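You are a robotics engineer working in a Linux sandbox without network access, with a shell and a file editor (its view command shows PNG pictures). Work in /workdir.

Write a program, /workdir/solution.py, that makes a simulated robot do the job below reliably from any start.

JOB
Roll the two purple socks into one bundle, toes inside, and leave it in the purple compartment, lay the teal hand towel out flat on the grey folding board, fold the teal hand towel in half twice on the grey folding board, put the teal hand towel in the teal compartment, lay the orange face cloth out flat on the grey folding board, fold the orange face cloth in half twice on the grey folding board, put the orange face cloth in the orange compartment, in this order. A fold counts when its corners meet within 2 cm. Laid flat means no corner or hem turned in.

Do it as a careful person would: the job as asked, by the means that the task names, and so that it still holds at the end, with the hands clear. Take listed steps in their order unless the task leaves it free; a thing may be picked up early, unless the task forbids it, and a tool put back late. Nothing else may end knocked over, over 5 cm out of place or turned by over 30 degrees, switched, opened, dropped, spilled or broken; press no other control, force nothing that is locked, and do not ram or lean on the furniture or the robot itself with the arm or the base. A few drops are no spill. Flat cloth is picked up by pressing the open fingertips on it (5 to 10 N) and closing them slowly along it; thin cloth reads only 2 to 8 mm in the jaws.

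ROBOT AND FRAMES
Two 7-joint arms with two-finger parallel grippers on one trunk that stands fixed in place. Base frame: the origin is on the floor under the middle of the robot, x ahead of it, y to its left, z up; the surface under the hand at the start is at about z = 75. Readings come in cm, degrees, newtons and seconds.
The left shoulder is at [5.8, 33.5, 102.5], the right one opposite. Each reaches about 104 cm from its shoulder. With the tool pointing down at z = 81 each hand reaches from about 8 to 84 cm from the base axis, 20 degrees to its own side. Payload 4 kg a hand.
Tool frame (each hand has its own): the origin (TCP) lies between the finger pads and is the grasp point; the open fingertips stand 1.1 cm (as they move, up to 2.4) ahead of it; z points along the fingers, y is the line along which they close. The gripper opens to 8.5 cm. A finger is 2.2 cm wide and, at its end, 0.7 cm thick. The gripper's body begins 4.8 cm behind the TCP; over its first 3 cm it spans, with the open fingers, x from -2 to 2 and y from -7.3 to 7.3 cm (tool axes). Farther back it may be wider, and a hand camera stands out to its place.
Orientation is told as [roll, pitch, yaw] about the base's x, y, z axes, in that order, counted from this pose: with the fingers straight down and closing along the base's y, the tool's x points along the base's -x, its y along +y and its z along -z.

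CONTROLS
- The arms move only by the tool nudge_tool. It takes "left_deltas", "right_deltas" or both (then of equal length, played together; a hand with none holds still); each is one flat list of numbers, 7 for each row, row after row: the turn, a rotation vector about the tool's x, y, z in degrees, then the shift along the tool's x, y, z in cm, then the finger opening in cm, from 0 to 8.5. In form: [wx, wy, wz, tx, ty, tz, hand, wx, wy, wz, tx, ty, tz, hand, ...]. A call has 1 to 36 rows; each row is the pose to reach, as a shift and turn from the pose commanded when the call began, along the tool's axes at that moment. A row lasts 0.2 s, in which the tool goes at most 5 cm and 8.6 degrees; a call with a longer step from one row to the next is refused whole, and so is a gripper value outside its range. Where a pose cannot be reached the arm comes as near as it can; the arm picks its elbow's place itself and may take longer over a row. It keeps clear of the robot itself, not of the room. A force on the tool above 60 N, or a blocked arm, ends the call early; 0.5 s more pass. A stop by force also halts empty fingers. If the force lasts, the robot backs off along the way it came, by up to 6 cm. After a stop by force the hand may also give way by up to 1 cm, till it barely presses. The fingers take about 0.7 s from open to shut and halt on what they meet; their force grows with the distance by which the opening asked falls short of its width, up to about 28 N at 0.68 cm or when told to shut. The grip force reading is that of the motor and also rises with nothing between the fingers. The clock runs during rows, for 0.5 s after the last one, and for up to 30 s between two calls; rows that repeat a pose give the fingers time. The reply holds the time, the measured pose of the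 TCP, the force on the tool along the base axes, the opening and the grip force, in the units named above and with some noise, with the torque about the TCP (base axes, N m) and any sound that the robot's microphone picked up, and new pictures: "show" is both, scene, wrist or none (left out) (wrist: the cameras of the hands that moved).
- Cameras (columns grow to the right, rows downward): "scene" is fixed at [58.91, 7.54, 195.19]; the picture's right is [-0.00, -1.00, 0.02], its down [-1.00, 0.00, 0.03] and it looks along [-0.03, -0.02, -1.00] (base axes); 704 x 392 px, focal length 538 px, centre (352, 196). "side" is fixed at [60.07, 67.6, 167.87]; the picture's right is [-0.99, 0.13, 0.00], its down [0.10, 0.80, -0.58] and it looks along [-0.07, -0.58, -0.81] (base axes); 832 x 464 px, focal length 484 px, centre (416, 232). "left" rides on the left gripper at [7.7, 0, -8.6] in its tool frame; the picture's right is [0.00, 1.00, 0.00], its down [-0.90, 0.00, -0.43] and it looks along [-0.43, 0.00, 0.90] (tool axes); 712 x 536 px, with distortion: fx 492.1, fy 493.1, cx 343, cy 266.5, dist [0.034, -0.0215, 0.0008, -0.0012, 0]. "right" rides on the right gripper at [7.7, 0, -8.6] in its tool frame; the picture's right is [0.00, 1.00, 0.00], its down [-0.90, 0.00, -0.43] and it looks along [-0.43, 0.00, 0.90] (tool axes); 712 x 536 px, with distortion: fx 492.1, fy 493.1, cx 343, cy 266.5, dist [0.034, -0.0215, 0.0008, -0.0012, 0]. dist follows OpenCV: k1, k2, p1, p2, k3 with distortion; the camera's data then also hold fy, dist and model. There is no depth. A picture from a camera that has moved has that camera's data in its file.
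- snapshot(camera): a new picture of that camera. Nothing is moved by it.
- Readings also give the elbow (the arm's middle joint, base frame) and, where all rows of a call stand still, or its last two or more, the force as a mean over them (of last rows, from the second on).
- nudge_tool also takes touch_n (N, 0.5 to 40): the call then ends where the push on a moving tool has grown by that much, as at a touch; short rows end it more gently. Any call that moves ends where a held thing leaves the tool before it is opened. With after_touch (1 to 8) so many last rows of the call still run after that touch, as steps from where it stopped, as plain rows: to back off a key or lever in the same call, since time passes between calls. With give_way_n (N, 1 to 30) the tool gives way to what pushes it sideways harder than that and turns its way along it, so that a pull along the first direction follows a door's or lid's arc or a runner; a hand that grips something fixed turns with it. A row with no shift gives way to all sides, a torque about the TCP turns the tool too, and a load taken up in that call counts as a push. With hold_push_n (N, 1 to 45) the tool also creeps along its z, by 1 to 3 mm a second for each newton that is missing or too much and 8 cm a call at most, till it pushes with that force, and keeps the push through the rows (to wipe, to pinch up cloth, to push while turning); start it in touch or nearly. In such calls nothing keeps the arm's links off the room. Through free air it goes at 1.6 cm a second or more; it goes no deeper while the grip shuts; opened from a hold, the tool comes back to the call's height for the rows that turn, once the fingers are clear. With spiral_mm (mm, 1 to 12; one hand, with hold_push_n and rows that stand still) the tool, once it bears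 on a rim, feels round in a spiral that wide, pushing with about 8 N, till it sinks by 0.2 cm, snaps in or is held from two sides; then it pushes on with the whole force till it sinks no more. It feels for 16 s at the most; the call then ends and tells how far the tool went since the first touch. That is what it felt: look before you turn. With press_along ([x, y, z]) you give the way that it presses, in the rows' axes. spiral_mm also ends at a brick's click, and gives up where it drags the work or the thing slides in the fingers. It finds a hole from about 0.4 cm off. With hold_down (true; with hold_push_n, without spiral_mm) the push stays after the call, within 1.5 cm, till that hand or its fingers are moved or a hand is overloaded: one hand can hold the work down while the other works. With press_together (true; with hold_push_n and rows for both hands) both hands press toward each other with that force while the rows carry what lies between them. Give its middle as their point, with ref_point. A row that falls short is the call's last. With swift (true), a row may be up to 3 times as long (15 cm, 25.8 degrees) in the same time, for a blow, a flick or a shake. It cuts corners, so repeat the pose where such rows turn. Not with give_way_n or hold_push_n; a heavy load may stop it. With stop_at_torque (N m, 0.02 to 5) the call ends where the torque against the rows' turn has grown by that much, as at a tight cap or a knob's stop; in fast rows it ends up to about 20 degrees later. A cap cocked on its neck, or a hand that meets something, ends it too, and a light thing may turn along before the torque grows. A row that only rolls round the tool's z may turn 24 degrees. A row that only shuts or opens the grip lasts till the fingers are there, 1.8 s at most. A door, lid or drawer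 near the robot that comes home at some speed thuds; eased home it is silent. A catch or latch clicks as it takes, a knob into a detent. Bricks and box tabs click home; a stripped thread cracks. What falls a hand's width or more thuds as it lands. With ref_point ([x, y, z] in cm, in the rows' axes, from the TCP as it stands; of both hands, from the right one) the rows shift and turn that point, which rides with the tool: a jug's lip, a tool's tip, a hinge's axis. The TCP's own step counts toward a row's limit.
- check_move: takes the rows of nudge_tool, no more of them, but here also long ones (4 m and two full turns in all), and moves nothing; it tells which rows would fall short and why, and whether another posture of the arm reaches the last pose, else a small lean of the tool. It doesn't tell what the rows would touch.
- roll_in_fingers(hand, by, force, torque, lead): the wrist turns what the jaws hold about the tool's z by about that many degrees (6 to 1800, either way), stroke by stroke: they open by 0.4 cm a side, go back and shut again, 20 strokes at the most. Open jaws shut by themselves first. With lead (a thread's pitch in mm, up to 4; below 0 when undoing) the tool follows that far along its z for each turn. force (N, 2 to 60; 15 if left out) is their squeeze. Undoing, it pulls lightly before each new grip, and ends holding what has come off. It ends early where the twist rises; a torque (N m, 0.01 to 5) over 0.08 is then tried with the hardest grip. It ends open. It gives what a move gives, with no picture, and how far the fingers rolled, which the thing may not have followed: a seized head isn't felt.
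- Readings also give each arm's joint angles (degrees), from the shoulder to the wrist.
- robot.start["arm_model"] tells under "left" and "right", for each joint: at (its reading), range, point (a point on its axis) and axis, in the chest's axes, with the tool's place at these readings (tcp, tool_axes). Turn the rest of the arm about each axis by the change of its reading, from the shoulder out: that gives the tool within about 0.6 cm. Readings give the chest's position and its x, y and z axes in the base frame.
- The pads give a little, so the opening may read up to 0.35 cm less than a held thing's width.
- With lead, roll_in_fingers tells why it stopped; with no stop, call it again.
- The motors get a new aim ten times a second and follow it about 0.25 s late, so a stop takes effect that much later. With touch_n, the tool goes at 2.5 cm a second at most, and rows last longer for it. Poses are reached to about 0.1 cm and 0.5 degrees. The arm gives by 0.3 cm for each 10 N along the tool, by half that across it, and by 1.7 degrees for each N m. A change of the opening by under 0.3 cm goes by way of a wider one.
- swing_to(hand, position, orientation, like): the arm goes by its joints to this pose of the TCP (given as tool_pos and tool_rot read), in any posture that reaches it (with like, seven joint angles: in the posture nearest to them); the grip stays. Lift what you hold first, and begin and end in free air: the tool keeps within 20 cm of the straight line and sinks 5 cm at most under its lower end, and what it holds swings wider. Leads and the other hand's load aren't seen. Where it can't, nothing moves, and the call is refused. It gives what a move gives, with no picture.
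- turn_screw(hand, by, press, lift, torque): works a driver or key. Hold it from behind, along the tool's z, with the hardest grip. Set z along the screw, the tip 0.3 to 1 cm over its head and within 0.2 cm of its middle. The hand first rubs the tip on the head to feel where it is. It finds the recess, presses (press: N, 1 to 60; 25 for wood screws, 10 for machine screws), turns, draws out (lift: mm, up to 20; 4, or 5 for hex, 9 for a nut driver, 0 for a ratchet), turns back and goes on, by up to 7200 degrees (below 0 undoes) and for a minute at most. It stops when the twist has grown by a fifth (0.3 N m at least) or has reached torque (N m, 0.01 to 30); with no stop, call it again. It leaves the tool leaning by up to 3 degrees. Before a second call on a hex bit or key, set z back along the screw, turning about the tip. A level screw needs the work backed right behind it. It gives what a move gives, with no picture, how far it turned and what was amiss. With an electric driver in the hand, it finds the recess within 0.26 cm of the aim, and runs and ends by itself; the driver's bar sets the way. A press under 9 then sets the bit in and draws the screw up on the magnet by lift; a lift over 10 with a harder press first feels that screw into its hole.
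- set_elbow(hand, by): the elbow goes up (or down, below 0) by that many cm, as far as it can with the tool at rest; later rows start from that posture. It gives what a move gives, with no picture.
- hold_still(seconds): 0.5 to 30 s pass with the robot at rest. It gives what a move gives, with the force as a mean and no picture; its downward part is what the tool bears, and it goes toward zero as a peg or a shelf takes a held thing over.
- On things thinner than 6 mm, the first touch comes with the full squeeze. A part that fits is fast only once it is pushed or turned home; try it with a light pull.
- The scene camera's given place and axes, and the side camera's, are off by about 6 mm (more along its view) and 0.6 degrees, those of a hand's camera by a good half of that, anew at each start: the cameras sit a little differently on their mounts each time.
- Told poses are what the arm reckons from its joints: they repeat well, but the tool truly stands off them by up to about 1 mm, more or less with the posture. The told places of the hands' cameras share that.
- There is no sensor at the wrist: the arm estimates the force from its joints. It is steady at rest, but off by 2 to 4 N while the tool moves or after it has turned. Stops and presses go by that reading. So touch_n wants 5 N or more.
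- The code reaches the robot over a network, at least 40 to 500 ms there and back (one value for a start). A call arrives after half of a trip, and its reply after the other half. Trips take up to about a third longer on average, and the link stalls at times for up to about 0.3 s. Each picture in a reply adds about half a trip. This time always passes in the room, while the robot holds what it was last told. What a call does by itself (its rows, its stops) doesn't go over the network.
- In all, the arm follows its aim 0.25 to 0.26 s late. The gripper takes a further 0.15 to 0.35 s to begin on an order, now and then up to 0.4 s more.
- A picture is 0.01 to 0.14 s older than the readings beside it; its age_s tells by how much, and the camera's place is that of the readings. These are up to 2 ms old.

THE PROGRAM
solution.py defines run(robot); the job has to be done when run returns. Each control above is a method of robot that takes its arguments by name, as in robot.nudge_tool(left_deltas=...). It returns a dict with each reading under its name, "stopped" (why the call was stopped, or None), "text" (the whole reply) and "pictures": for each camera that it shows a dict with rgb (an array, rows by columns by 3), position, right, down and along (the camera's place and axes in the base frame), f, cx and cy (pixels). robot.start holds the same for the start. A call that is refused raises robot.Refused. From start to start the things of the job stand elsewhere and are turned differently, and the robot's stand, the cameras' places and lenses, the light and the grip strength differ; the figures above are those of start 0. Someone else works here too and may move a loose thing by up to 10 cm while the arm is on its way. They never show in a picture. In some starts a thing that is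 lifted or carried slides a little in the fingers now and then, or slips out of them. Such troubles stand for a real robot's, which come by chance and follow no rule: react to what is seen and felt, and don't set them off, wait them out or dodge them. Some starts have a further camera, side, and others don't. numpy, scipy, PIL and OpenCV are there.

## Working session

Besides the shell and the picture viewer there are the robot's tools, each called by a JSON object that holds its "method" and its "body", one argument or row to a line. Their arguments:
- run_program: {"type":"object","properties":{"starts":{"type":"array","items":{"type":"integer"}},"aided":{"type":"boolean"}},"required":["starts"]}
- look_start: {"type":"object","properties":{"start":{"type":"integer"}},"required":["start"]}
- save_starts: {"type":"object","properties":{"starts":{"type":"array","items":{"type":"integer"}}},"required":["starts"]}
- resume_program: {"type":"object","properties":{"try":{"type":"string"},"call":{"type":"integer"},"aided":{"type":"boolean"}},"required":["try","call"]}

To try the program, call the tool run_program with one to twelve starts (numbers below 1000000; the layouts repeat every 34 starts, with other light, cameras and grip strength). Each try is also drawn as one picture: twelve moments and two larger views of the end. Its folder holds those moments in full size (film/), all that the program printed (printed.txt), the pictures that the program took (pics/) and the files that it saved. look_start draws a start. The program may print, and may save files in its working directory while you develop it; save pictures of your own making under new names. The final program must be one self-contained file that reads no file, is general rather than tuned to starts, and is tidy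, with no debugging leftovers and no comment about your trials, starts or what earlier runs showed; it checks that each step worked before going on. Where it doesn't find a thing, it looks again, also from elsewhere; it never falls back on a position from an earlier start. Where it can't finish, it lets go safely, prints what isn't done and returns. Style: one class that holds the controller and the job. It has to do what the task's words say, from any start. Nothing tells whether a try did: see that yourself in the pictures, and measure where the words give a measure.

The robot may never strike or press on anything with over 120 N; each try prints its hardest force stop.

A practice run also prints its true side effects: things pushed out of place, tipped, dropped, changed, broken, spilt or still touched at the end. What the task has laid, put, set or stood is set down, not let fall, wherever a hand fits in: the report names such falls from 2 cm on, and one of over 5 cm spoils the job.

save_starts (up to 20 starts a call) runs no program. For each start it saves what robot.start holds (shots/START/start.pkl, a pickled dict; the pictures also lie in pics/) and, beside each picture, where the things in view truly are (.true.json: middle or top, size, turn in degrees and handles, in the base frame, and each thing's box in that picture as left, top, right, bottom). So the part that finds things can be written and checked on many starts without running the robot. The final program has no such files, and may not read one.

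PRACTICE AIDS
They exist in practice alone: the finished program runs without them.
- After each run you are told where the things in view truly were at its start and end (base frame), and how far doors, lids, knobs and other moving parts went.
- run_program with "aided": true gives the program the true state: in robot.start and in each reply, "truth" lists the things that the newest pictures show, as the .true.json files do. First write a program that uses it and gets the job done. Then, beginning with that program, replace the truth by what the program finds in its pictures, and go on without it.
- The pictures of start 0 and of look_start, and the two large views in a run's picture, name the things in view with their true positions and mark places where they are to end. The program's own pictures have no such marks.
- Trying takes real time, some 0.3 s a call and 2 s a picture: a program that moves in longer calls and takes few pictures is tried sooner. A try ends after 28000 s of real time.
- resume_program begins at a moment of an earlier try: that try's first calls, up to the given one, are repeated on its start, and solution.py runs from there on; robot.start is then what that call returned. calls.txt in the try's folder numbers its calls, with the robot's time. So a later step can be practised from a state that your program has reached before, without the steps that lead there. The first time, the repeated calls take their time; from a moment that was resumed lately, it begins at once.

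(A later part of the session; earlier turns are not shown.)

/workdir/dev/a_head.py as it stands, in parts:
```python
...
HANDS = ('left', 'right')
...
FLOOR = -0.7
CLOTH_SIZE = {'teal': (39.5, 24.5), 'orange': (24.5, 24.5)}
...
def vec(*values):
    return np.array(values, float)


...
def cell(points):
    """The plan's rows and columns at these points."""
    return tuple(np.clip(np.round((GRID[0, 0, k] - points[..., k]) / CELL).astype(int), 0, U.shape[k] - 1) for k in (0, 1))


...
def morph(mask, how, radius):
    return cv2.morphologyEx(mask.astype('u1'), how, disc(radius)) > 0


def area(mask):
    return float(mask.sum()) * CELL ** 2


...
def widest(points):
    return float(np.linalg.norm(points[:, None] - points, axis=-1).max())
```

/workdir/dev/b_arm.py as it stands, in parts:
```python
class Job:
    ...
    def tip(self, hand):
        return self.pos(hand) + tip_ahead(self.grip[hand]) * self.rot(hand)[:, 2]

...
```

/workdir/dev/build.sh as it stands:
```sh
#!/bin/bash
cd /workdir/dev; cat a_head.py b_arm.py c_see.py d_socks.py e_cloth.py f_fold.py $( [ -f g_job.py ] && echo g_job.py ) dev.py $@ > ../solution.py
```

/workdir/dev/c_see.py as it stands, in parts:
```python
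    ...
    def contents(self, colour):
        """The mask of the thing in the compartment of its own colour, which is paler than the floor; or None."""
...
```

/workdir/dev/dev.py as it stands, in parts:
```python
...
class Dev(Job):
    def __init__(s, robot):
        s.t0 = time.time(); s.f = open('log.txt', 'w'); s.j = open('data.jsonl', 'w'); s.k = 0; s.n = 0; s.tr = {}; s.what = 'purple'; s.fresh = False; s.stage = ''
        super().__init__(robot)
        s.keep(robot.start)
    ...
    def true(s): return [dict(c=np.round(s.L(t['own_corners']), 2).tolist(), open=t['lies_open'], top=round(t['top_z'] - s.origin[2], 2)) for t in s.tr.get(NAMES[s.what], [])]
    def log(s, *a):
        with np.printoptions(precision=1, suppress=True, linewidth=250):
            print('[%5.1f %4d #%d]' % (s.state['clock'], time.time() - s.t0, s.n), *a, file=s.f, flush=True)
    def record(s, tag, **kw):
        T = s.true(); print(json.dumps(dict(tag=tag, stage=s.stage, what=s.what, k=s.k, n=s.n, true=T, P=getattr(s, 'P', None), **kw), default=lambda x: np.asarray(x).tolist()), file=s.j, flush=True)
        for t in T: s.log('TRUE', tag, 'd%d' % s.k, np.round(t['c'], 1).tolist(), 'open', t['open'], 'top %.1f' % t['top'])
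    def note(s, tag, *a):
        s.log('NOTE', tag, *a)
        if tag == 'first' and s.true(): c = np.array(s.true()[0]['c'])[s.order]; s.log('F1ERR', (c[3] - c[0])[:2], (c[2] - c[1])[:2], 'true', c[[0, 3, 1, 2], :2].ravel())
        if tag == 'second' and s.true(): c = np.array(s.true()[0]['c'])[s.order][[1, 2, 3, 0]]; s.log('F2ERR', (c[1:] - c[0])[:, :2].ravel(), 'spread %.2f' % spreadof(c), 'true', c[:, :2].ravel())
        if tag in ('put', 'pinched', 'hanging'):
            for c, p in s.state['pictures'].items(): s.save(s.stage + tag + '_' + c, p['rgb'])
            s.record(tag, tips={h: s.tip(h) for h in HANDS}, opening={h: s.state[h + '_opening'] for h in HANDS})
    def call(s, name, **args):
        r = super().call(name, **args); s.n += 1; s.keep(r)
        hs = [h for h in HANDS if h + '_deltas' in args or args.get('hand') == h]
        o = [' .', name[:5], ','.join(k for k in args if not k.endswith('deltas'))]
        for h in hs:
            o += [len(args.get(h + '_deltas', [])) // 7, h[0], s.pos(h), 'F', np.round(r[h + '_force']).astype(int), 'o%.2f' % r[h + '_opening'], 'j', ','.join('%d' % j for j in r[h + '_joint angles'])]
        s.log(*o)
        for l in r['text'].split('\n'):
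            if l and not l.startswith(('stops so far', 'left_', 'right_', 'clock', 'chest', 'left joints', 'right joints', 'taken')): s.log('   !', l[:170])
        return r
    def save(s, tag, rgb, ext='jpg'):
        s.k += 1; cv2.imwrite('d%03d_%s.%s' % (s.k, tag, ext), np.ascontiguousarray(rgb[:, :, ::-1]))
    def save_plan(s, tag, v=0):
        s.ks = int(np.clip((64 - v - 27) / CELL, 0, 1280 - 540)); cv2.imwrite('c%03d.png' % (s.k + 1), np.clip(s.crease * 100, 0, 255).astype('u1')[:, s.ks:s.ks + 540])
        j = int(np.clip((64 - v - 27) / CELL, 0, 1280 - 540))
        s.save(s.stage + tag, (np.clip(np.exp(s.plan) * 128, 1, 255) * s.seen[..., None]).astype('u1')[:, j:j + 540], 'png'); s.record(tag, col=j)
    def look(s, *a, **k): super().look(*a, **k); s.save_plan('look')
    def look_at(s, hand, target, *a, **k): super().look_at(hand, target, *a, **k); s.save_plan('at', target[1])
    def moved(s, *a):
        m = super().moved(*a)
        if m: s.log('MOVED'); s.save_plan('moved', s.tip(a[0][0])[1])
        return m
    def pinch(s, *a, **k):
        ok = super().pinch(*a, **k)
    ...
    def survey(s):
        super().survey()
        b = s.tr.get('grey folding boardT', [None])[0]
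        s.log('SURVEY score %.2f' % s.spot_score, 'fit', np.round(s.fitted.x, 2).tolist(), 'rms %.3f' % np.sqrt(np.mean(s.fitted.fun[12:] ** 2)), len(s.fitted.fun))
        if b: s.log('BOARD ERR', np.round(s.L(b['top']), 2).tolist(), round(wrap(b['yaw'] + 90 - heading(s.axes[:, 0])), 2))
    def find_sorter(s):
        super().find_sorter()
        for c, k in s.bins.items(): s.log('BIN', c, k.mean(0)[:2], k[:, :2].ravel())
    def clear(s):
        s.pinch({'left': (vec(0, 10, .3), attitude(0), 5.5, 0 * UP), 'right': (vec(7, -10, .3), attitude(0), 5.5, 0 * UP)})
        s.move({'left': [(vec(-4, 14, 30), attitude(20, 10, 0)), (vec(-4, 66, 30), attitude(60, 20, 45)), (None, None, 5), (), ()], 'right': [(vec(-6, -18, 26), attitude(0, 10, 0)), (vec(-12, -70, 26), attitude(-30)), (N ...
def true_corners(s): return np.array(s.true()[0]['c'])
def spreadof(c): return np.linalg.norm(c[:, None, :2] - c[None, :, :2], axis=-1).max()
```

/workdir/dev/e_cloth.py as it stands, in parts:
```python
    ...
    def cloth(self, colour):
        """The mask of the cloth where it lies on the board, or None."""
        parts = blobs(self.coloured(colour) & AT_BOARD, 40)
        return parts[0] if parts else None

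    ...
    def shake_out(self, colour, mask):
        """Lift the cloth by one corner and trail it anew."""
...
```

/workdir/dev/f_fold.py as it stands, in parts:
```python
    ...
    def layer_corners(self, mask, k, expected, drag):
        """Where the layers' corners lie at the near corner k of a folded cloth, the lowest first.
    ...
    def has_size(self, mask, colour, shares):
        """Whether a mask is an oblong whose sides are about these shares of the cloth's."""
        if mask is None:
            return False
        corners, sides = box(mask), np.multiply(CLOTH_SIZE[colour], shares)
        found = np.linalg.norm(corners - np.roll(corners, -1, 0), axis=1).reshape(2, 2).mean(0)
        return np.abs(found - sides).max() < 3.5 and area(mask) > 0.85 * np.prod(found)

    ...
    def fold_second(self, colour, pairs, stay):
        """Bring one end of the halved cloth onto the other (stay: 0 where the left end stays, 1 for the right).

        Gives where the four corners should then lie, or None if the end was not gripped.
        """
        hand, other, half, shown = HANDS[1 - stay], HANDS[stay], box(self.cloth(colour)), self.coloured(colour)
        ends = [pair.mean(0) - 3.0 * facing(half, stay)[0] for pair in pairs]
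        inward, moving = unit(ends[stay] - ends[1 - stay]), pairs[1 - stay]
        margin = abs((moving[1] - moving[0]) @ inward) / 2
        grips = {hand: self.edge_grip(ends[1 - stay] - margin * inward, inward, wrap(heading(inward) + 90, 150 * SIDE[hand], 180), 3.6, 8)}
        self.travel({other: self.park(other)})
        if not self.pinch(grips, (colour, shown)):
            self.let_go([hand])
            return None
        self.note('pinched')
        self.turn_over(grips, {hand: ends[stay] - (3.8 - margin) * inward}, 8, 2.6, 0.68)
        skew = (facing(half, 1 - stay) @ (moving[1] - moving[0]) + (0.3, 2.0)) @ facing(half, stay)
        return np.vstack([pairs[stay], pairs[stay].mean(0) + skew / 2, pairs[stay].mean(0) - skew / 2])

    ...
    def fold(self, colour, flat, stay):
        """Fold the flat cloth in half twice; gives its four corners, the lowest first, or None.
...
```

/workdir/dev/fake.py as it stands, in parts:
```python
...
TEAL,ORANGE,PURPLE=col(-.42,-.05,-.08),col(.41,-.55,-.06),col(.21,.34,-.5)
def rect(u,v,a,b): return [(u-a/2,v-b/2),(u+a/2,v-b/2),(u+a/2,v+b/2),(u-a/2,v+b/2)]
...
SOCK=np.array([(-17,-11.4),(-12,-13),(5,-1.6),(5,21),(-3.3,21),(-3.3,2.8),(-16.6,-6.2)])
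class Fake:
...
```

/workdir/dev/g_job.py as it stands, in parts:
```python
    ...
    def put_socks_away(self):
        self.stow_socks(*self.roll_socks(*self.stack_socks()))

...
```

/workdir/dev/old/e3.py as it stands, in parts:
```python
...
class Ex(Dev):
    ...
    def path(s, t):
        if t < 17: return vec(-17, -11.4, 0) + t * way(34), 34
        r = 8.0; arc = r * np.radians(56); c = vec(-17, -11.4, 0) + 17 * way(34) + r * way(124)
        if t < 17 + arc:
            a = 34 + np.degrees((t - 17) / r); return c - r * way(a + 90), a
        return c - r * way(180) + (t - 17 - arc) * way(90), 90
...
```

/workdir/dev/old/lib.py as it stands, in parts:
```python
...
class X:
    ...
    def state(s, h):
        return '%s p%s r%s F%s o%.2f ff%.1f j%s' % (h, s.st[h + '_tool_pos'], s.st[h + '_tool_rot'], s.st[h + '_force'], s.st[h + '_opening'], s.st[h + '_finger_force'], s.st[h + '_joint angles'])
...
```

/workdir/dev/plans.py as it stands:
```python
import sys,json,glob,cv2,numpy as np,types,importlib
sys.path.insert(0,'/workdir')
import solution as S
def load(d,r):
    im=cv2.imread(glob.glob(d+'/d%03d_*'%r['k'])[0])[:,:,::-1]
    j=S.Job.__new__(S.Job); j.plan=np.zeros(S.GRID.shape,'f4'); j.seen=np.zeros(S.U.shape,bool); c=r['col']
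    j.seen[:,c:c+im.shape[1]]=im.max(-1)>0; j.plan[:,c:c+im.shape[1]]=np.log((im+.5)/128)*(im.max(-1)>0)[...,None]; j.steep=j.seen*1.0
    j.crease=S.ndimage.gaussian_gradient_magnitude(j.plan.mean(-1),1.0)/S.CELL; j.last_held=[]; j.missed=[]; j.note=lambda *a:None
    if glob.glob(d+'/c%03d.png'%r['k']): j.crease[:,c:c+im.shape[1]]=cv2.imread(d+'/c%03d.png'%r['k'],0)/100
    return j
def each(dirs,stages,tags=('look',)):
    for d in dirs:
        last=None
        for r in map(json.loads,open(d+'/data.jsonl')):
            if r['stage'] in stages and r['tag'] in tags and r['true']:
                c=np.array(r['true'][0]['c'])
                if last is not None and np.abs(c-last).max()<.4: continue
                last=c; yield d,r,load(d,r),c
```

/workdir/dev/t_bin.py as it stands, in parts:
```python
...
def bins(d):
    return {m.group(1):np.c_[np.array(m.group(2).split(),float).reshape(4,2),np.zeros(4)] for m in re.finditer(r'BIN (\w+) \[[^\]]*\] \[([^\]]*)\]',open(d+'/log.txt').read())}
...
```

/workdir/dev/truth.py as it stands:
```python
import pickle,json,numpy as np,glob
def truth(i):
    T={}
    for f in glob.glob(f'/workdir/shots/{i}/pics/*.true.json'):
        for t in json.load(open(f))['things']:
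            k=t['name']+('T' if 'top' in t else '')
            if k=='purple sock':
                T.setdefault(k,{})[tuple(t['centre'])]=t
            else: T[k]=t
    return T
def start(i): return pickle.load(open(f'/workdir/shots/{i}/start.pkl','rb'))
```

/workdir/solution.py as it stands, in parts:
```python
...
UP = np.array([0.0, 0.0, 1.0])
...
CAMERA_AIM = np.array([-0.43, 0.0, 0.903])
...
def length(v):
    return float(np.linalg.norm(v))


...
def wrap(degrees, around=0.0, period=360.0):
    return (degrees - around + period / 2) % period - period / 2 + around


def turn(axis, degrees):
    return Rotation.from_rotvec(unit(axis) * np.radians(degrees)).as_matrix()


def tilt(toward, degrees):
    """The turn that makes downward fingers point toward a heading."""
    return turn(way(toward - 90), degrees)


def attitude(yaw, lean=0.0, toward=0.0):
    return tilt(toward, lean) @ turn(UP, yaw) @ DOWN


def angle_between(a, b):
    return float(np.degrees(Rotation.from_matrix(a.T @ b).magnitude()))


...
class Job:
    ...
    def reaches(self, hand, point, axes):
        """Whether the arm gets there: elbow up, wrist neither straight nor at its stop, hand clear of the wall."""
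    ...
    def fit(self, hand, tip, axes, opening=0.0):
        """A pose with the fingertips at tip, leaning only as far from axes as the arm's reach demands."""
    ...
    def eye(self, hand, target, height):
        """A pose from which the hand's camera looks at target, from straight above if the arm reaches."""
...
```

```bash
cd /workdir/dev; sed -i 's/ + (0.3, 2.0)) @ facing(half, stay)/ + (-0.3, 2.0)) @ facing(half, stay)/' f_fold.py
python3 - <<'E'
s=open('dev.py').read()
i=s.index("    def note(s"); j=s.index("    def call(s")
s=s[:i]+'''    def note(s, tag, *a):
        extra = a[0] if a and isinstance(a[0], dict) else {}
        s.log('NOTE', tag, *([] if extra else a))
        if tag == 'first':
            s.record(tag, est=a[0], gap=a[1])
            if s.true(): c = np.array(s.true()[0]['c'])[s.order]; s.log('F1ERR', (c[3] - c[0])[:2], (c[2] - c[1])[:2], 'true', c[[0, 3, 1, 2], :2].ravel())
        if tag in ('put', 'pinched', 'hanging', 'late', 'before'):
            for c, p in s.state['pictures'].items() if tag != 'before' else []: s.save(s.stage + tag + '_' + c, p['rgb'])
            s.record(tag, tips={h: s.tip(h) for h in HANDS}, opening={h: s.state[h + '_opening'] for h in HANDS}, **extra)
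    def packet_log(s, tag, layers):
        s.record(tag, est=layers, order=s.order)
        s.log(tag.upper(), 'est', None if layers is None else (layers[1:] - layers[0])[:, :2].ravel(), 'gap %.2f' % (9.9 if layers is None else widest(layers)))
        if s.true(): c = np.array(s.true()[0]['c'])[s.order][[1, 2, 3, 0]]; s.log(tag.upper(), 'tru', (c[1:] - c[0])[:, :2].ravel(), 'gap %.2f' % spreadof(c), 'at', c[0])
        return layers
    def view_packet(s, *a): return s.packet_log('packet', super().view_packet(*a))
    def view_stowed(s, *a): return s.packet_log('stowed', super().view_stowed(*a))
    def stack_socks(s): s.stage = 'stack'; return super().stack_socks()
    def roll_socks(s, *a): s.stage = 'roll'; return super().roll_socks(*a)
    def stow_socks(s, *a): s.stage = 'sstow'; super().stow_socks(*a); s.log('DONE socks')
    def put_cloth_away(s, colour): s.what = colour; s.log('CLOTH', colour); super().put_cloth_away(colour); s.log('DONE', colour)
    def fetch(s, colour): s.stage = 'fetch'; s.log('FETCH'); super().fetch(colour); s.stage = 'flat'
    def flatten(s, colour):
        s.stage = 'flat'; K = super().flatten(colour); s.log('FLAT', colour); s.record('flat', K=K)
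        if s.true(): c0 = true_corners(s); s.order = [int(np.argmin(np.linalg.norm(c0 - k, axis=1))) for k in K]
        return K
    def fold_first(s, *a): s.stage = 'f1'; return super().fold_first(*a)
    def fold_second(s, *a): s.stage = 'f2'; return super().fold_second(*a)
    def stroke(s, strokes): s.record('stroke', strokes=strokes); s.log('STROKE', {h: np.round(x[2][:2], 1).tolist() for h, x in strokes.items()}); super().stroke(strokes)
    def stow_cloth(s, *a): s.stage = 'stow'; s.P = dict(stow=draw_stow(s.rng)); s.log('STOW', s.P); return super().stow_cloth(*a)
'''+s[j:]
s=s.replace("s.stage = ''\n","s.stage = ''; s.order = [0, 1, 2, 3]\n        s.rng = np.random.default_rng(int(abs(robot.start['pictures']['scene']['position'][1]) * 100))\n")
s=s.replace("        r = super().call(name, **args); s.n += 1","        if time.time() - s.t0 > LIMIT + 300: raise SystemError('practice time limit')\n        r = super().call(name, **args); s.n += 1")
open('dev.py','w').write(s)
E
cat > e11.py <<'E'
LIMIT = 3700
def draw_stow(rng):
    c = lambda *a: a[rng.integers(len(a))]
    return dict(depth=c(5.4, 6.4, 7.4), cant=c(12, 17), height=c(2.0, 2.8), sweep=c(0.3, 3))
class Full(Dev):
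    mock = False
    def tc(s): return true_corners(s)[s.order] * [1, 1, 0]
    def check_sorter(s, colour):
        if not s.mock: super().check_sorter(colour)
    def destination(s, colour):
        if not s.mock: return s.bins[colour]
        w = CLOTH_SIZE[colour][0] / 4 + 2.5; return np.array([vec(-14, -18.5 + 2 * w, 0), vec(-14, -18.5, 0), vec(2, -18.5, 0), vec(2, -18.5 + 2 * w, 0)])
    def floor_z(s): return 0 if s.mock else FLOOR
    def view_stowed(s, colour, stay, layers):
        if not s.mock: return super().view_stowed(colour, stay, layers)
        s.stage = 'mock'; return s.view_packet(colour, stay, layers - layers[0] + vec(-12, -16, 0), (1, 1, 1, 1))
    def cycle(s, colour):
        K = s.flatten(colour)
        if len(set(s.order)) < 4: s.shake_out(colour, s.cloth(colour)); return
        layers = s.fold(colour, K, 1)
        for k in range(3):
            if layers is None or spreadof(s.tc()) > 4 or time.time() - s.t0 > LIMIT: return
            s.mock = k < 2 and spreadof(s.tc()) < 2.6 and time.time() - s.t0 < LIMIT - 200
            layers = s.stow_cloth(colour, 1, layers)
            if not s.mock: return
def run(robot):
    s = Full(robot)
    try:
        s.survey(); s.find_sorter()
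        if s.rng.random() < .27:
            s.put_socks_away(); s.put_cloth_away('teal'); s.put_cloth_away('orange')
        else:
            s.clear(); colour = s.what = 'teal' if s.rng.random() < .5 else 'orange'
            while time.time() - s.t0 < LIMIT: s.cycle(colour)
        s.log('END')
    except Exception: s.log(traceback.format_exc())
E
./build.sh e11.py
cat > t_fake4.py <<'E'
import sys,os; sys.path.insert(0,'/workdir/dev'); sys.path.insert(0,'/workdir')
os.makedirs('/tmp/t',exist_ok=True); os.chdir('/tmp/t')
from fake import *; import solution as S
r=Fake(int(sys.argv[1])); r.polys=[]
s=S.Full(r); s.rng=np.random.default_rng(int(sys.argv[2])); s.survey(); s.find_sorter()
def after(name,c,p,before=False):
    f=getattr(s,name)
    def g(*a,**k):
        x=f(*a,**k); cur[0]=c; r.polys=p() if callable(p) else p; return x
    setattr(s,name,g)
col=sys.argv[3]; s.what=col
K=np.zeros((4,3)); cur=[K]
s.true=lambda:[dict(c=cur[0].tolist(),open=1,top=1)]
if col=='purple':
    r.polys=[(PURPLE,SOCK),(PURPLE,SOCK+(13,-5))]
    seq=iter([[(PURPLE,SOCK),(PURPLE,rect(8,0,9,16))],[(PURPLE,SOCK)]])
    after('carry_sock',K,lambda:next(seq)); print(s.stack_socks())
    r.polys=[(PURPLE,rect(-5,5,10,11))]; after('let_go',K,[(PURPLE,rect(-9.6,-48,10,10))]); s.stow_socks(S.vec(-5,5,0),80)
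else:
    L=S.CLOTH_SIZE[col][0]; C={'teal':TEAL,'orange':ORANGE}[col]; B={'teal':(7.6,-42),'orange':(-9.6,-33.1)}[col]
    K=np.array([(-14,L/2,0),(-14,-L/2,0),(10.5,-L/2,0),(10.5,L/2,0)]); cur=[K]
    r.polys=[(C,rect(*B,12.5,L/2))]
    after('trail',K,[(C,rect(-1.75,0,24.5,L))])
    after('fold_first',K[[0,1,1,0]]+[[0,0,0],[0,0,0],[1,0,0],[1,0,0]],[(C,rect(-8,0,12.5,L))])
    Q=K[[1,1,1,1]]+[[0,1.5,0],[0,0,0],[1,0,0],[0,0,0]]
    after('fold_second',Q,[(C,rect(-8,-L/4,12.5,L/2))])
    after('release',Q,lambda:[(C,rect(-6,-16+L/4,12.5,L/2) if s.mock else rect(*B,12.5,L/2))])
    s.cycle(col)
print(s.state['clock'])
E
python3 t_fake4.py 3 1 teal; grep -v '^\[[^]]*\]  \.' /tmp/t/log.txt | grep -v TRUE | cut -c1-170 | tail -60
```

```text
200.0
[ 16.2    1 #7] SURVEY score 1.21 fit [0.38, -0.0, 0.0, 18.48, 21.14, 0.12, -0.08, -0.83, -0.07, -0.16, -0.03, -0.12, -0.08, -0.83, -0.07, 0.16, 0.03] rms 0.006 596
[ 16.2    1 #7] BOARD ERR [0.12, -0.2, 0.1] -0.0
[ 20.6    1 #10] BIN purple [-10. -49.] [-18.2 -41.7 -18.2 -56.3  -1.8 -56.3  -1.8 -41.7]
[ 20.6    1 #10] BIN teal [  7.6 -40.3] [ -0.9 -24.5  -0.9 -56.1  16.1 -56.2  16.1 -24.5]
[ 20.6    1 #10] BIN orange [ -9.9 -32.8] [-18.2 -24.5 -18.2 -41.1  -1.7 -41.1  -1.7 -24.5]
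[ 22.8    2 #11] FETCH
[ 50.8    3 #22] NOTE sides [39.7 24.8 39.5 24.8] 988.4500000000002 [89.2 89.2 91.  90.8] [-14.2  19.8 -14.2 -19.8  10.6 -19.7  10.6  19.8]
[ 50.8    3 #22] FLAT teal
[ 58.0    3 #25] NOTE pinched
[ 60.8    3 #26] NOTE late
[ 62.4    3 #27] NOTE put
[ 66.6    4 #29] NOTE first [-14.   19.8 -14.2  19.8 -14.1 -19.8 -14.3 -19.7] 0.24224775146423325
[ 66.6    4 #29] F1ERR [1. 0.] [1. 0.] true [-14.   19.8 -13.   19.8 -14.  -19.8 -13.  -19.8]
[ 66.6    4 #29] STROKE {'left': [0.1, -0.9], 'right': [0.2, -1.1]}
[ 76.0    4 #34] NOTE first [-14.   19.8 -14.2  19.8 -14.1 -19.8 -14.3 -19.7] 0.24224775146423325
[ 76.0    4 #34] F1ERR [1. 0.] [1. 0.] true [-14.   19.8 -13.   19.8 -14.  -19.8 -13.  -19.8]
[ 76.0    4 #34] STROKE {'left': [0.1, -0.9], 'right': [0.2, -1.1]}
[ 85.4    5 #39] NOTE first [-14.   19.8 -14.2  19.8 -14.1 -19.8 -14.3 -19.7] 0.24224775146423325
[ 85.4    5 #39] F1ERR [1. 0.] [1. 0.] true [-14.   19.8 -13.   19.8 -14.  -19.8 -13.  -19.8]
[ 85.4    5 #39] STROKE {'right': [0.2, -1.1]}
[ 94.8    5 #44] NOTE first [-14.   19.8 -14.2  19.8 -14.1 -19.8 -14.3 -19.7] 0.24224775146423325
[ 94.8    5 #44] F1ERR [1. 0.] [1. 0.] true [-14.   19.8 -13.   19.8 -14.  -19.8 -13.  -19.8]
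[ 94.8    5 #44] STROKE {'right': [0.2, -1.1]}
[104.2    5 #49] NOTE first [-14.   19.8 -14.2  19.8 -14.1 -19.8 -14.3 -19.7] 0.24224775146423325
[104.2    5 #49] F1ERR [1. 0.] [1. 0.] true [-14.   19.8 -13.   19.8 -14.  -19.8 -13.  -19.8]
[113.6    6 #53] NOTE pinched
[117.6    6 #54] NOTE late
[119.8    6 #55] NOTE put
[125.2    6 #57] PACKET est [-0.2  0.1 -0.1  0.  -0.2  0.2] gap 0.30
[125.2    6 #57] PACKET tru [1.  0.  0.  0.  0.  1.5] gap 1.80 at [-14.  -19.8   0. ]
[125.2    6 #57] STOW {'stow': {'depth': 6.4, 'cant': 17, 'height': 2.8, 'sweep': 3}}
[127.0    6 #58] PACKET est [-0.2  0.1 -0.1  0.  -0.2  0.2] gap 0.30
[127.0    6 #58] PACKET tru [1.  0.  0.  0.  0.  1.5] gap 1.80 at [-14.  -19.8   0. ]
[127.0    6 #58] NOTE before
[134.2    6 #61] NOTE pinched
[137.6    6 #62] NOTE hanging
[143.0    6 #63] NOTE put
[148.0    7 #65] PACKET est [-0.2  0.1 -0.1 -0.  -0.2  0.2] gap 0.30
[148.0    7 #65] PACKET tru [1.  0.  0.  0.  0.  1.5] gap 1.80 at [-14.  -19.8   0. ]
[148.0    7 #65] STOW {'stow': {'depth': 5.4, 'cant': 12, 'height': 2.8, 'sweep': 3}}
[149.8    7 #66] PACKET est [-0.2  0.1 -0.1 -0.  -0.2  0.2] gap 0.30
[149.8    7 #66] PACKET tru [1.  0.  0.  0.  0.  1.5] gap 1.80 at [-14.  -19.8   0. ]
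[149.8    7 #66] NOTE before
[157.0    7 #69] NOTE pinched
[160.8    7 #70] NOTE hanging
[166.0    7 #71] NOTE put
[171.0    7 #73] PACKET est [-0.2  0.1 -0.1 -0.  -0.2  0.2] gap 0.30
[171.0    7 #73] PACKET tru [1.  0.  0.  0.  0.  1.5] gap 1.80 at [-14.  -19.8   0. ]
[171.0    7 #73] STOW {'stow': {'depth': 5.4, 'cant': 12, 'height': 2.8, 'sweep': 0.3}}
[176.2    8 #75] PACKET est [-0.2  0.1 -0.1 -0.  -0.2  0.2] gap 0.30
[176.2    8 #75] PACKET tru [1.  0.  0.  0.  0.  1.5] gap 1.80 at [-14.  -19.8   0. ]
[176.2    8 #75] NOTE before
[183.4    8 #78] NOTE pinched
[187.2    8 #79] NOTE hanging
[195.2    8 #80] NOTE put
[200.0    8 #82] STOWED est [-0.2  0.  -0.1 -0.  -0.2  0.1] gap 0.24
[200.0    8 #82] STOWED tru [1.  0.  0.  0.  0.  1.5] gap 1.80 at [-14.  -19.8   0. ]
```

```bash
cd /workdir/dev; python3 t_fake4.py 7 2 orange; grep -v '^\[[^]]*\]  \.' /tmp/t/log.txt | grep -v TRUE | cut -c1-170 | tail -5; python3 t_fake4.py 9 2 purple;  cut -c1-170 /tmp/t/log.txt | tail -32
cat > t_reach.py <<'E'
import sys,os; sys.path.insert(0,'/workdir/dev'); sys.path.insert(0,'/workdir')
from fake import *; import solution as S
from solution import *
for i in range(34):
    b=truth(i)['grey folding boardT']; j=Job.__new__(Job); j.origin=np.array(b['top']); j.axes=turn(UP,b['yaw']+90)
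    o=[]
    for name,tip in (('board t',vec(-9.5,-15,.3)),('board o',vec(-9.5,-8,.3)),('teal put',vec(6,-46,2)),('teal hang',vec(14,-31,22)),('or put',vec(-11,-35,2)),('or hang',vec(-3,-27,16))):
        ax=tilt(45,15)@attitude(-45); p,r=j.fit('right',tip,ax); o.append('%s %2.0f%s'%(name,angle_between(ax,r),'' if j.reaches('right',p,r) else '!'))
    for t in (vec(6.1,-49.7,0),vec(-11,-35,0)):
        p,r,_=j.eye('right',t,40); o.append('eye %2.0f'%np.degrees(np.arccos(-(r@CAMERA_AIM)[2]/length(CAMERA_AIM))))
    print(i,np.round(j.origin[:2]),round(wrap(b['yaw']+90)),*o,sep=' | ')
E
python3 t_reach.py
```

```text
186.19999999999993
[173.2    8 #78] NOTE pinched
[175.8    8 #79] NOTE hanging
[181.2    8 #80] NOTE put
[186.2    8 #82] STOWED est None gap 9.90
[186.2    8 #82] STOWED tru [1.  0.  0.  0.  0.  1.5] gap 1.80 at [-14.  -12.2   0. ]
(array([-17.05800267, -11.31405476,   0.        ]), 34.014599727871996)
75.20000000000002
[ 20.6    1 #10] TRUE at d2 [[-4.0, -17.2, 0.6], [17.0, -7.5, 0.1], [18.0, 14.9, 0.2], [10.0, 14.9, 0.5]] open 1.0 top 1.0
[ 20.6    2 #10] BIN purple [ -9.7 -49. ] [-18.1 -41.8 -18.1 -56.2  -1.3 -56.2  -1.3 -41.8]
[ 20.6    2 #10] BIN teal [  7.8 -40.3] [ -0.3 -24.5  -0.4 -56.1  15.9 -56.1  16.  -24.5]
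[ 20.6    2 #10] BIN orange [ -9.7 -32.9] [-18.2 -24.5 -18.2 -41.2  -1.2 -41.2  -1.2 -24.5]
[ 22.8    2 #11]  . nudge swift,show 7 l [-2.  21.3 27.9] F [0 0 0] o8.50 j 0,30,-20,80,0,70,59 7 r [ -2.  -21.3  27.9] F [0 0 0] o8.50 j 0,30,-20,80,0,70,60
[ 22.8    2 #11] TRUE look d3 [[0.0, 0.0, 0.0], [0.0, 0.0, 0.0], [0.0, 0.0, 0.0], [0.0, 0.0, 0.0]] open 1 top 1.0
[ 25.4    2 #12]  . nudge swift,show 9 l [11.3 13.5  9.6] F [0 0 0] o2.50 j 0,30,-20,80,0,70,150 9 r [ -0.8 -11.1   9.6] F [0 0 0] o2.50 j 0,30,-20,80,0,70,94
[ 27.0    2 #13]  . nudge  4 l [11.3 13.5  2.9] F [0 0 0] o2.50 j 0,30,-20,80,0,70,150 4 r [ -0.8 -11.1   2.9] F [0 0 0] o2.50 j 0,30,-20,80,0,70,94
[ 30.4    2 #14]  . nudge hold_push_n,show 13 l [11.  13.5  2.9] F [0 0 0] o0.40 j 0,30,-20,80,0,70,150 13 r [ -1.  -10.8   2.9] F [0 0 0] o0.40 j 0,30,-20,80,0,70,94
[ 33.2    2 #15]  . nudge  10 l [-1.8 18.5  3.4] F [0 0 0] o0.40 j 0,30,-20,80,0,70,150 10 r [-14.   -6.1   3.4] F [0 0 0] o0.40 j 0,30,-20,80,0,70,94
[ 35.4    2 #16]  . nudge  7 l [-1.8 18.5  9.4] F [0 0 0] o3.00 j 0,30,-20,80,0,70,150 7 r [-14.   -6.1   9.4] F [0 0 0] o3.00 j 0,30,-20,80,0,70,94
[ 38.0    2 #17]  . nudge swift,show 9 l [-2.  21.3 27.9] F [0 0 0] o8.50 j 0,30,-20,80,0,70,59 9 r [ -2.  -21.3  27.9] F [0 0 0] o8.50 j 0,30,-20,80,0,70,60
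[ 38.0    2 #17] TRUE look d4 [[0.0, 0.0, 0.0], [0.0, 0.0, 0.0], [0.0, 0.0, 0.0], [0.0, 0.0, 0.0]] open 1 top 1.0
[ 40.2    3 #18]  . nudge swift,show 7 r [10.9 -6.2  9.6] F [0 0 0] o2.50 j 0,30,-20,80,0,70,94
[ 41.8    3 #19]  . nudge  4 r [10.9 -6.2  2.9] F [0 0 0] o2.50 j 0,30,-20,80,0,70,94
[ 45.2    3 #20]  . nudge hold_push_n,show 13 r [10.7 -5.9  2.9] F [0 0 0] o0.40 j 0,30,-20,80,0,70,94
[ 47.4    3 #21]  . nudge  7 r [ 5.  -1.1  3.4] F [0 0 0] o0.40 j 0,30,-20,80,0,70,94
[ 49.6    3 #22]  . nudge  7 r [ 5.  -1.1  9.4] F [0 0 0] o3.00 j 0,30,-20,80,0,70,94
[ 51.8    3 #23]  . nudge swift,show 7 l [-2.  21.3 27.9] F [0 0 0] o8.50 j 0,30,-20,80,0,70,59 7 r [ -2.  -21.3  27.9] F [0 0 0] o8.50 j 0,30,-20,80,0,70,60
[ 51.8    3 #23] TRUE look d5 [[0.0, 0.0, 0.0], [0.0, 0.0, 0.0], [0.0, 0.0, 0.0], [0.0, 0.0, 0.0]] open 1 top 1.0
[ 54.0    3 #24]  . nudge swift,show 7 l [-1.3 36.3 26.9] F [0 0 0] o8.50 j 0,30,-20,80,0,70,59 7 r [-11.2 -53.5  28.9] F [0 0 0] o8.50 j 0,30,-20,80,0,70,60
[ 54.0    3 #24] TRUE at d6 [[0.0, 0.0, 0.0], [0.0, 0.0, 0.0], [0.0, 0.0, 0.0], [0.0, 0.0, 0.0]] open 1 top 1.0
[ 57.0    3 #25]  . nudge swift,show 11 l [-1.3 36.3 26.9] F [0 0 0] o8.50 j 0,30,-20,80,0,70,59 11 r [-5.   1.7 20.9] F [0 0 0] o8.50 j 0,30,-20,80,0,70,60
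[ 57.0    3 #25] TRUE at d7 [[0.0, 0.0, 0.0], [0.0, 0.0, 0.0], [0.0, 0.0, 0.0], [0.0, 0.0, 0.0]] open 1 top 1.0
[ 59.6    4 #26]  . nudge swift,show 9 r [-5.   5.   8.4] F [0 0 0] o8.50 j 0,30,-20,80,0,70,140
[ 61.2    4 #27]  . nudge  4 r [-5.   5.   1.7] F [0 0 0] o8.50 j 0,30,-20,80,0,70,140
[ 64.6    4 #28]  . nudge hold_push_n,show 13 r [-5.4  5.   1.7] F [0 0 0] o0.40 j 0,30,-20,80,0,70,140
[ 70.4    4 #29]  . nudge  25 r [ -9.7 -49.    2.1] F [0 0 0] o0.40 j 0,30,-20,80,0,70,150
[ 72.6    4 #30]  . nudge  7 r [ -9.7 -49.    8.1] F [0 0 0] o7.00 j 0,30,-20,80,0,70,150
[ 75.2    4 #31]  . nudge swift,show 9 l [-1.3 36.3 26.9] F [0 0 0] o8.50 j 0,30,-20,80,0,70,59 9 r [-11.2 -53.5  28.9] F [0 0 0] o8.50 j 0,30,-20,80,0,70,60
[ 75.2    4 #31] TRUE at d8 [[0.0, 0.0, 0.0], [0.0, 0.0, 0.0], [0.0, 0.0, 0.0], [0.0, 0.0, 0.0]] open 1 top 1.0
[ 75.2    4 #31] DONE socks
0 | [68.  4.] | 0 | board t  0 | board o  0 | teal put  0 | teal hang 12 | or put  0 | or hang  0 | eye 12 | eye  0
1 | [68. -1.] | 0 | board t  0 | board o  0 | teal put  0 | teal hang 12 | or put  0 | or hang  0 | eye 15 | eye  0
2 | [64.  4.] | 0 | board t  0 | board o  0 | teal put  0 | teal hang  0 | or put  0 | or hang  0 | eye  6 | eye  0
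3 | [58. -1.] | 0 | board t  0 | board o  0 | teal put  0 | teal hang  0 | or put  0 | or hang  0 | eye  6 | eye  0
4 | [46. 51.] | 45 | board t  6 | board o 12 | teal put 38 | teal hang 50! | or put  2 | or hang 20 | eye 36 | eye 15
5 | [68. -1.] | 0 | board t  0 | board o  0 | teal put  0 | teal hang 12 | or put  0 | or hang  0 | eye 15 | eye  0
6 | [54. -1.] | 0 | board t  6 | board o  4 | teal put  0 | teal hang  0 | or put  0 | or hang  0 | eye  3 | eye  0
7 | [64.  9.] | 0 | board t  0 | board o  0 | teal put  0 | teal hang  0 | or put  0 | or hang  0 | eye  6 | eye  0
8 | [58. -1.] | 1 | board t  0 | board o  0 | teal put  0 | teal hang  0 | or put  0 | or hang  0 | eye  6 | eye  0
9 | [54.  4.] | 0 | board t  4 | board o  0 | teal put  0 | teal hang  0 | or put  2 | or hang  0 | eye  0 | eye  0
10 | [64.  4.] | 0 | board t  0 | board o  0 | teal put  0 | teal hang  0 | or put  0 | or hang  0 | eye  6 | eye  0
11 | [68.  4.] | -1 | board t  0 | board o  0 | teal put  0 | teal hang 10 | or put  0 | or hang  0 | eye  9 | eye  0
12 | [68.  4.] | 0 | board t  0 | board o  0 | teal put  0 | teal hang 12 | or put  0 | or hang  0 | eye 12 | eye  0
13 | [64. -1.] | 0 | board t  0 | board o  0 | teal put  0 | teal hang  0 | or put  0 | or hang  0 | eye  9 | eye  0
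14 | [54.  4.] | 0 | board t  4 | board o  0 | teal put  0 | teal hang  0 | or put  2 | or hang  0 | eye  0 | eye  0
15 | [64.  4.] | 0 | board t  0 | board o  0 | teal put  0 | teal hang  0 | or put  0 | or hang  0 | eye  6 | eye  0
16 | [64.  4.] | 0 | board t  0 | board o  0 | teal put  0 | teal hang  0 | or put  0 | or hang  0 | eye  6 | eye  0
17 | [63. -2.] | 1 | board t  0 | board o  0 | teal put  0 | teal hang  0 | or put  0 | or hang  0 | eye  9 | eye  0
18 | [54.  9.] | 0 | board t  0 | board o  0 | teal put  0 | teal hang  0 | or put  2 | or hang  0 | eye  0 | eye  0
19 | [64. 14.] | 0 | board t  0 | board o  0 | teal put  0 | teal hang  2 | or put  0 | or hang  0 | eye  3 | eye  0
20 | [68. -1.] | 0 | board t  0 | board o  0 | teal put  0 | teal hang 12 | or put  0 | or hang  0 | eye 15 | eye  0
21 | [64.  4.] | 0 | board t  0 | board o  0 | teal put  0 | teal hang  0 | or put  0 | or hang  0 | eye  6 | eye  0
22 | [64.  4.] | 0 | board t  0 | board o  0 | teal put  0 | teal hang  0 | or put  0 | or hang  0 | eye  6 | eye  0
23 | [54. -1.] | 0 | board t  6 | board o  4 | teal put  0 | teal hang  0 | or put  0 | or hang  0 | eye  3 | eye  0
24 | [58. -1.] | 0 | board t  0 | board o  0 | teal put  0 | teal hang  0 | or put  0 | or hang  0 | eye  6 | eye  0
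25 | [64. -1.] | 0 | board t  0 | board o  0 | teal put  0 | teal hang  0 | or put  0 | or hang  0 | eye  9 | eye  0
26 | [64. -1.] | 0 | board t  0 | board o  0 | teal put  0 | teal hang  0 | or put  0 | or hang  0 | eye  9 | eye  0
27 | [64.  4.] | 0 | board t  0 | board o  0 | teal put  0 | teal hang  0 | or put  0 | or hang  0 | eye  6 | eye  0
28 | [58.  4.] | 1 | board t  0 | board o  0 | teal put  0 | teal hang  0 | or put  0 | or hang  0 | eye  3 | eye  0
29 | [58. -1.] | 0 | board t  0 | board o  0 | teal put  0 | teal hang  0 | or put  0 | or hang  0 | eye  6 | eye  0
30 | [58. -1.] | 0 | board t  0 | board o  0 | teal put  0 | teal hang  0 | or put  0 | or hang  0 | eye  6 | eye  0
31 | [58. -1.] | 0 | board t  0 | board o  0 | teal put  0 | teal hang  0 | or put  0 | or hang  0 | eye  6 | eye  0
32 | [64.  4.] | 0 | board t  0 | board o  0 | teal put  0 | teal hang  0 | or put  0 | or hang  0 | eye  6 | eye  0
33 | [64.  9.] | 0 | board t  0 | board o  0 | teal put  0 | teal hang  0 | or put  0 | or hang  0 | eye  6 | eye  0
```

```bash
cd /workdir/dev; cat > t_bin3.py <<'E'
from t_bin import *
ims=[]
for d in sorted(glob.glob('/workdir/runs/%s_start*'%sys.argv[1])):
    R=[r for r in map(json.loads,open(d+'/data.jsonl')) if 'col' in r]; B=bins(d)
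    for r in R:
        if r['tag']!='at' or r['col']<700 or r['stage']!='stow' or not r['true'] or np.array(r['true'][0]['c'])[:,1].max()>-24: continue
        j=load(d,r); j.bins=B; col=r['what']; m=j.contents(col); c=np.array(r['true'][0]['c'])*[1,1,0]
        ok=j.has_size(m,col,(.5,.5)); g=None
        if ok: g=widest(j.layer_corners(m,1,np.array([vec(0,0,0),vec(0,-1,0),vec(0,-1,0),vec(0,0,0)]),(1,1,1,1)))
        print(d[-2:],r['k'],col,'area',None if m is None else round(area(m)),ok,'est',g and round(g,1),'true %.1f'%widest(c))
        im=(np.clip(np.exp(j.plan)*128,0,255)).astype('u1')[...,::-1].copy()
        if m is not None: im[m&~morph(m,cv2.MORPH_ERODE,.1)]=(0,0,255)
        for p in c: cv2.circle(im,tuple(int(x) for x in cell(p)[::-1]),2,(255,255,255),-1)
        y=60 if col=='teal' else 235
        if col=='orange': ims.append(cv2.resize(im[y:y+210,870:1080],None,fx=1.4,fy=1.4))
while len(ims)%6: ims.append(ims[0]*0)
cv2.imwrite('/workdir/pics/m.jpg',np.vstack([np.hstack(ims[i:i+6]) for i in range(0,len(ims),6)]))
E
python3 t_bin3.py '01[12]'
```

```text
40 50 teal area 239 True est 0.3 true 3.8
40 76 orange area 150 True est 1.3 true 2.0
41 41 teal area 227 True est 0.1 true 2.1
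41 85 orange area 149 True est 1.7 true 4.4
42 48 teal area 217 True est 0.2 true 5.9
42 102 orange area 165 True est 0.8 true 12.5
43 46 teal area 221 True est 0.2 true 2.9
43 72 orange area 153 True est 1.2 true 2.8
44 29 teal area 242 True est 1.4 true 3.3
44 52 orange area 149 True est 1.8 true 3.4
45 31 teal area 238 True est 0.2 true 3.1
45 73 orange area 136 True est 1.9 true 19.3
46 38 teal area 232 True est 0.2 true 16.0
46 90 orange area 147 True est 1.4 true 2.3
47 34 teal area 241 True est 0.2 true 4.1
47 58 orange area 153 True est 2.0 true 3.2
48 54 teal area 236 True est 0.4 true 2.3
48 85 orange area 151 True est 0.6 true 3.6
52 52 teal area 227 True est 0.8 true 3.5
52 75 orange area 150 True est 1.0 true 2.4
53 31 teal area 220 True est 0.3 true 2.5
53 69 orange area 152 True est 1.0 true 1.9
55 24 teal area 276 True est 1.0 true 3.2
55 63 teal area 277 True est 2.5 true 3.7
56 24 orange area 176 True est 1.1 true 2.6
56 42 orange area 173 True est 0.6 true 3.2
56 84 orange area 169 True est 0.3 true 2.0
57 40 orange area 163 True est 0.3 true 1.9
57 58 orange area 166 True est 0.4 true 3.8
58 24 teal area 256 True est 1.3 true 2.1
58 62 teal area 268 True est 0.5 true 1.8
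59 30 teal area 271 True est 0.2 true 4.2
59 60 teal area 282 True est 0.3 true 1.9
61 26 orange area 168 True est 1.2 true 2.2
61 44 orange area 172 True est 1.1 true 3.5
62 23 teal area 253 True est 2.3 true 4.9
62 54 teal area 280 True est 2.0 true 3.3
63 39 teal area 254 True est 0.9 true 4.4
64 30 teal area 255 True est 0.2 true 2.0
64 48 teal area 301 True est 0.8 true 12.8
65 26 orange area 162 True est 0.4 true 3.5
```

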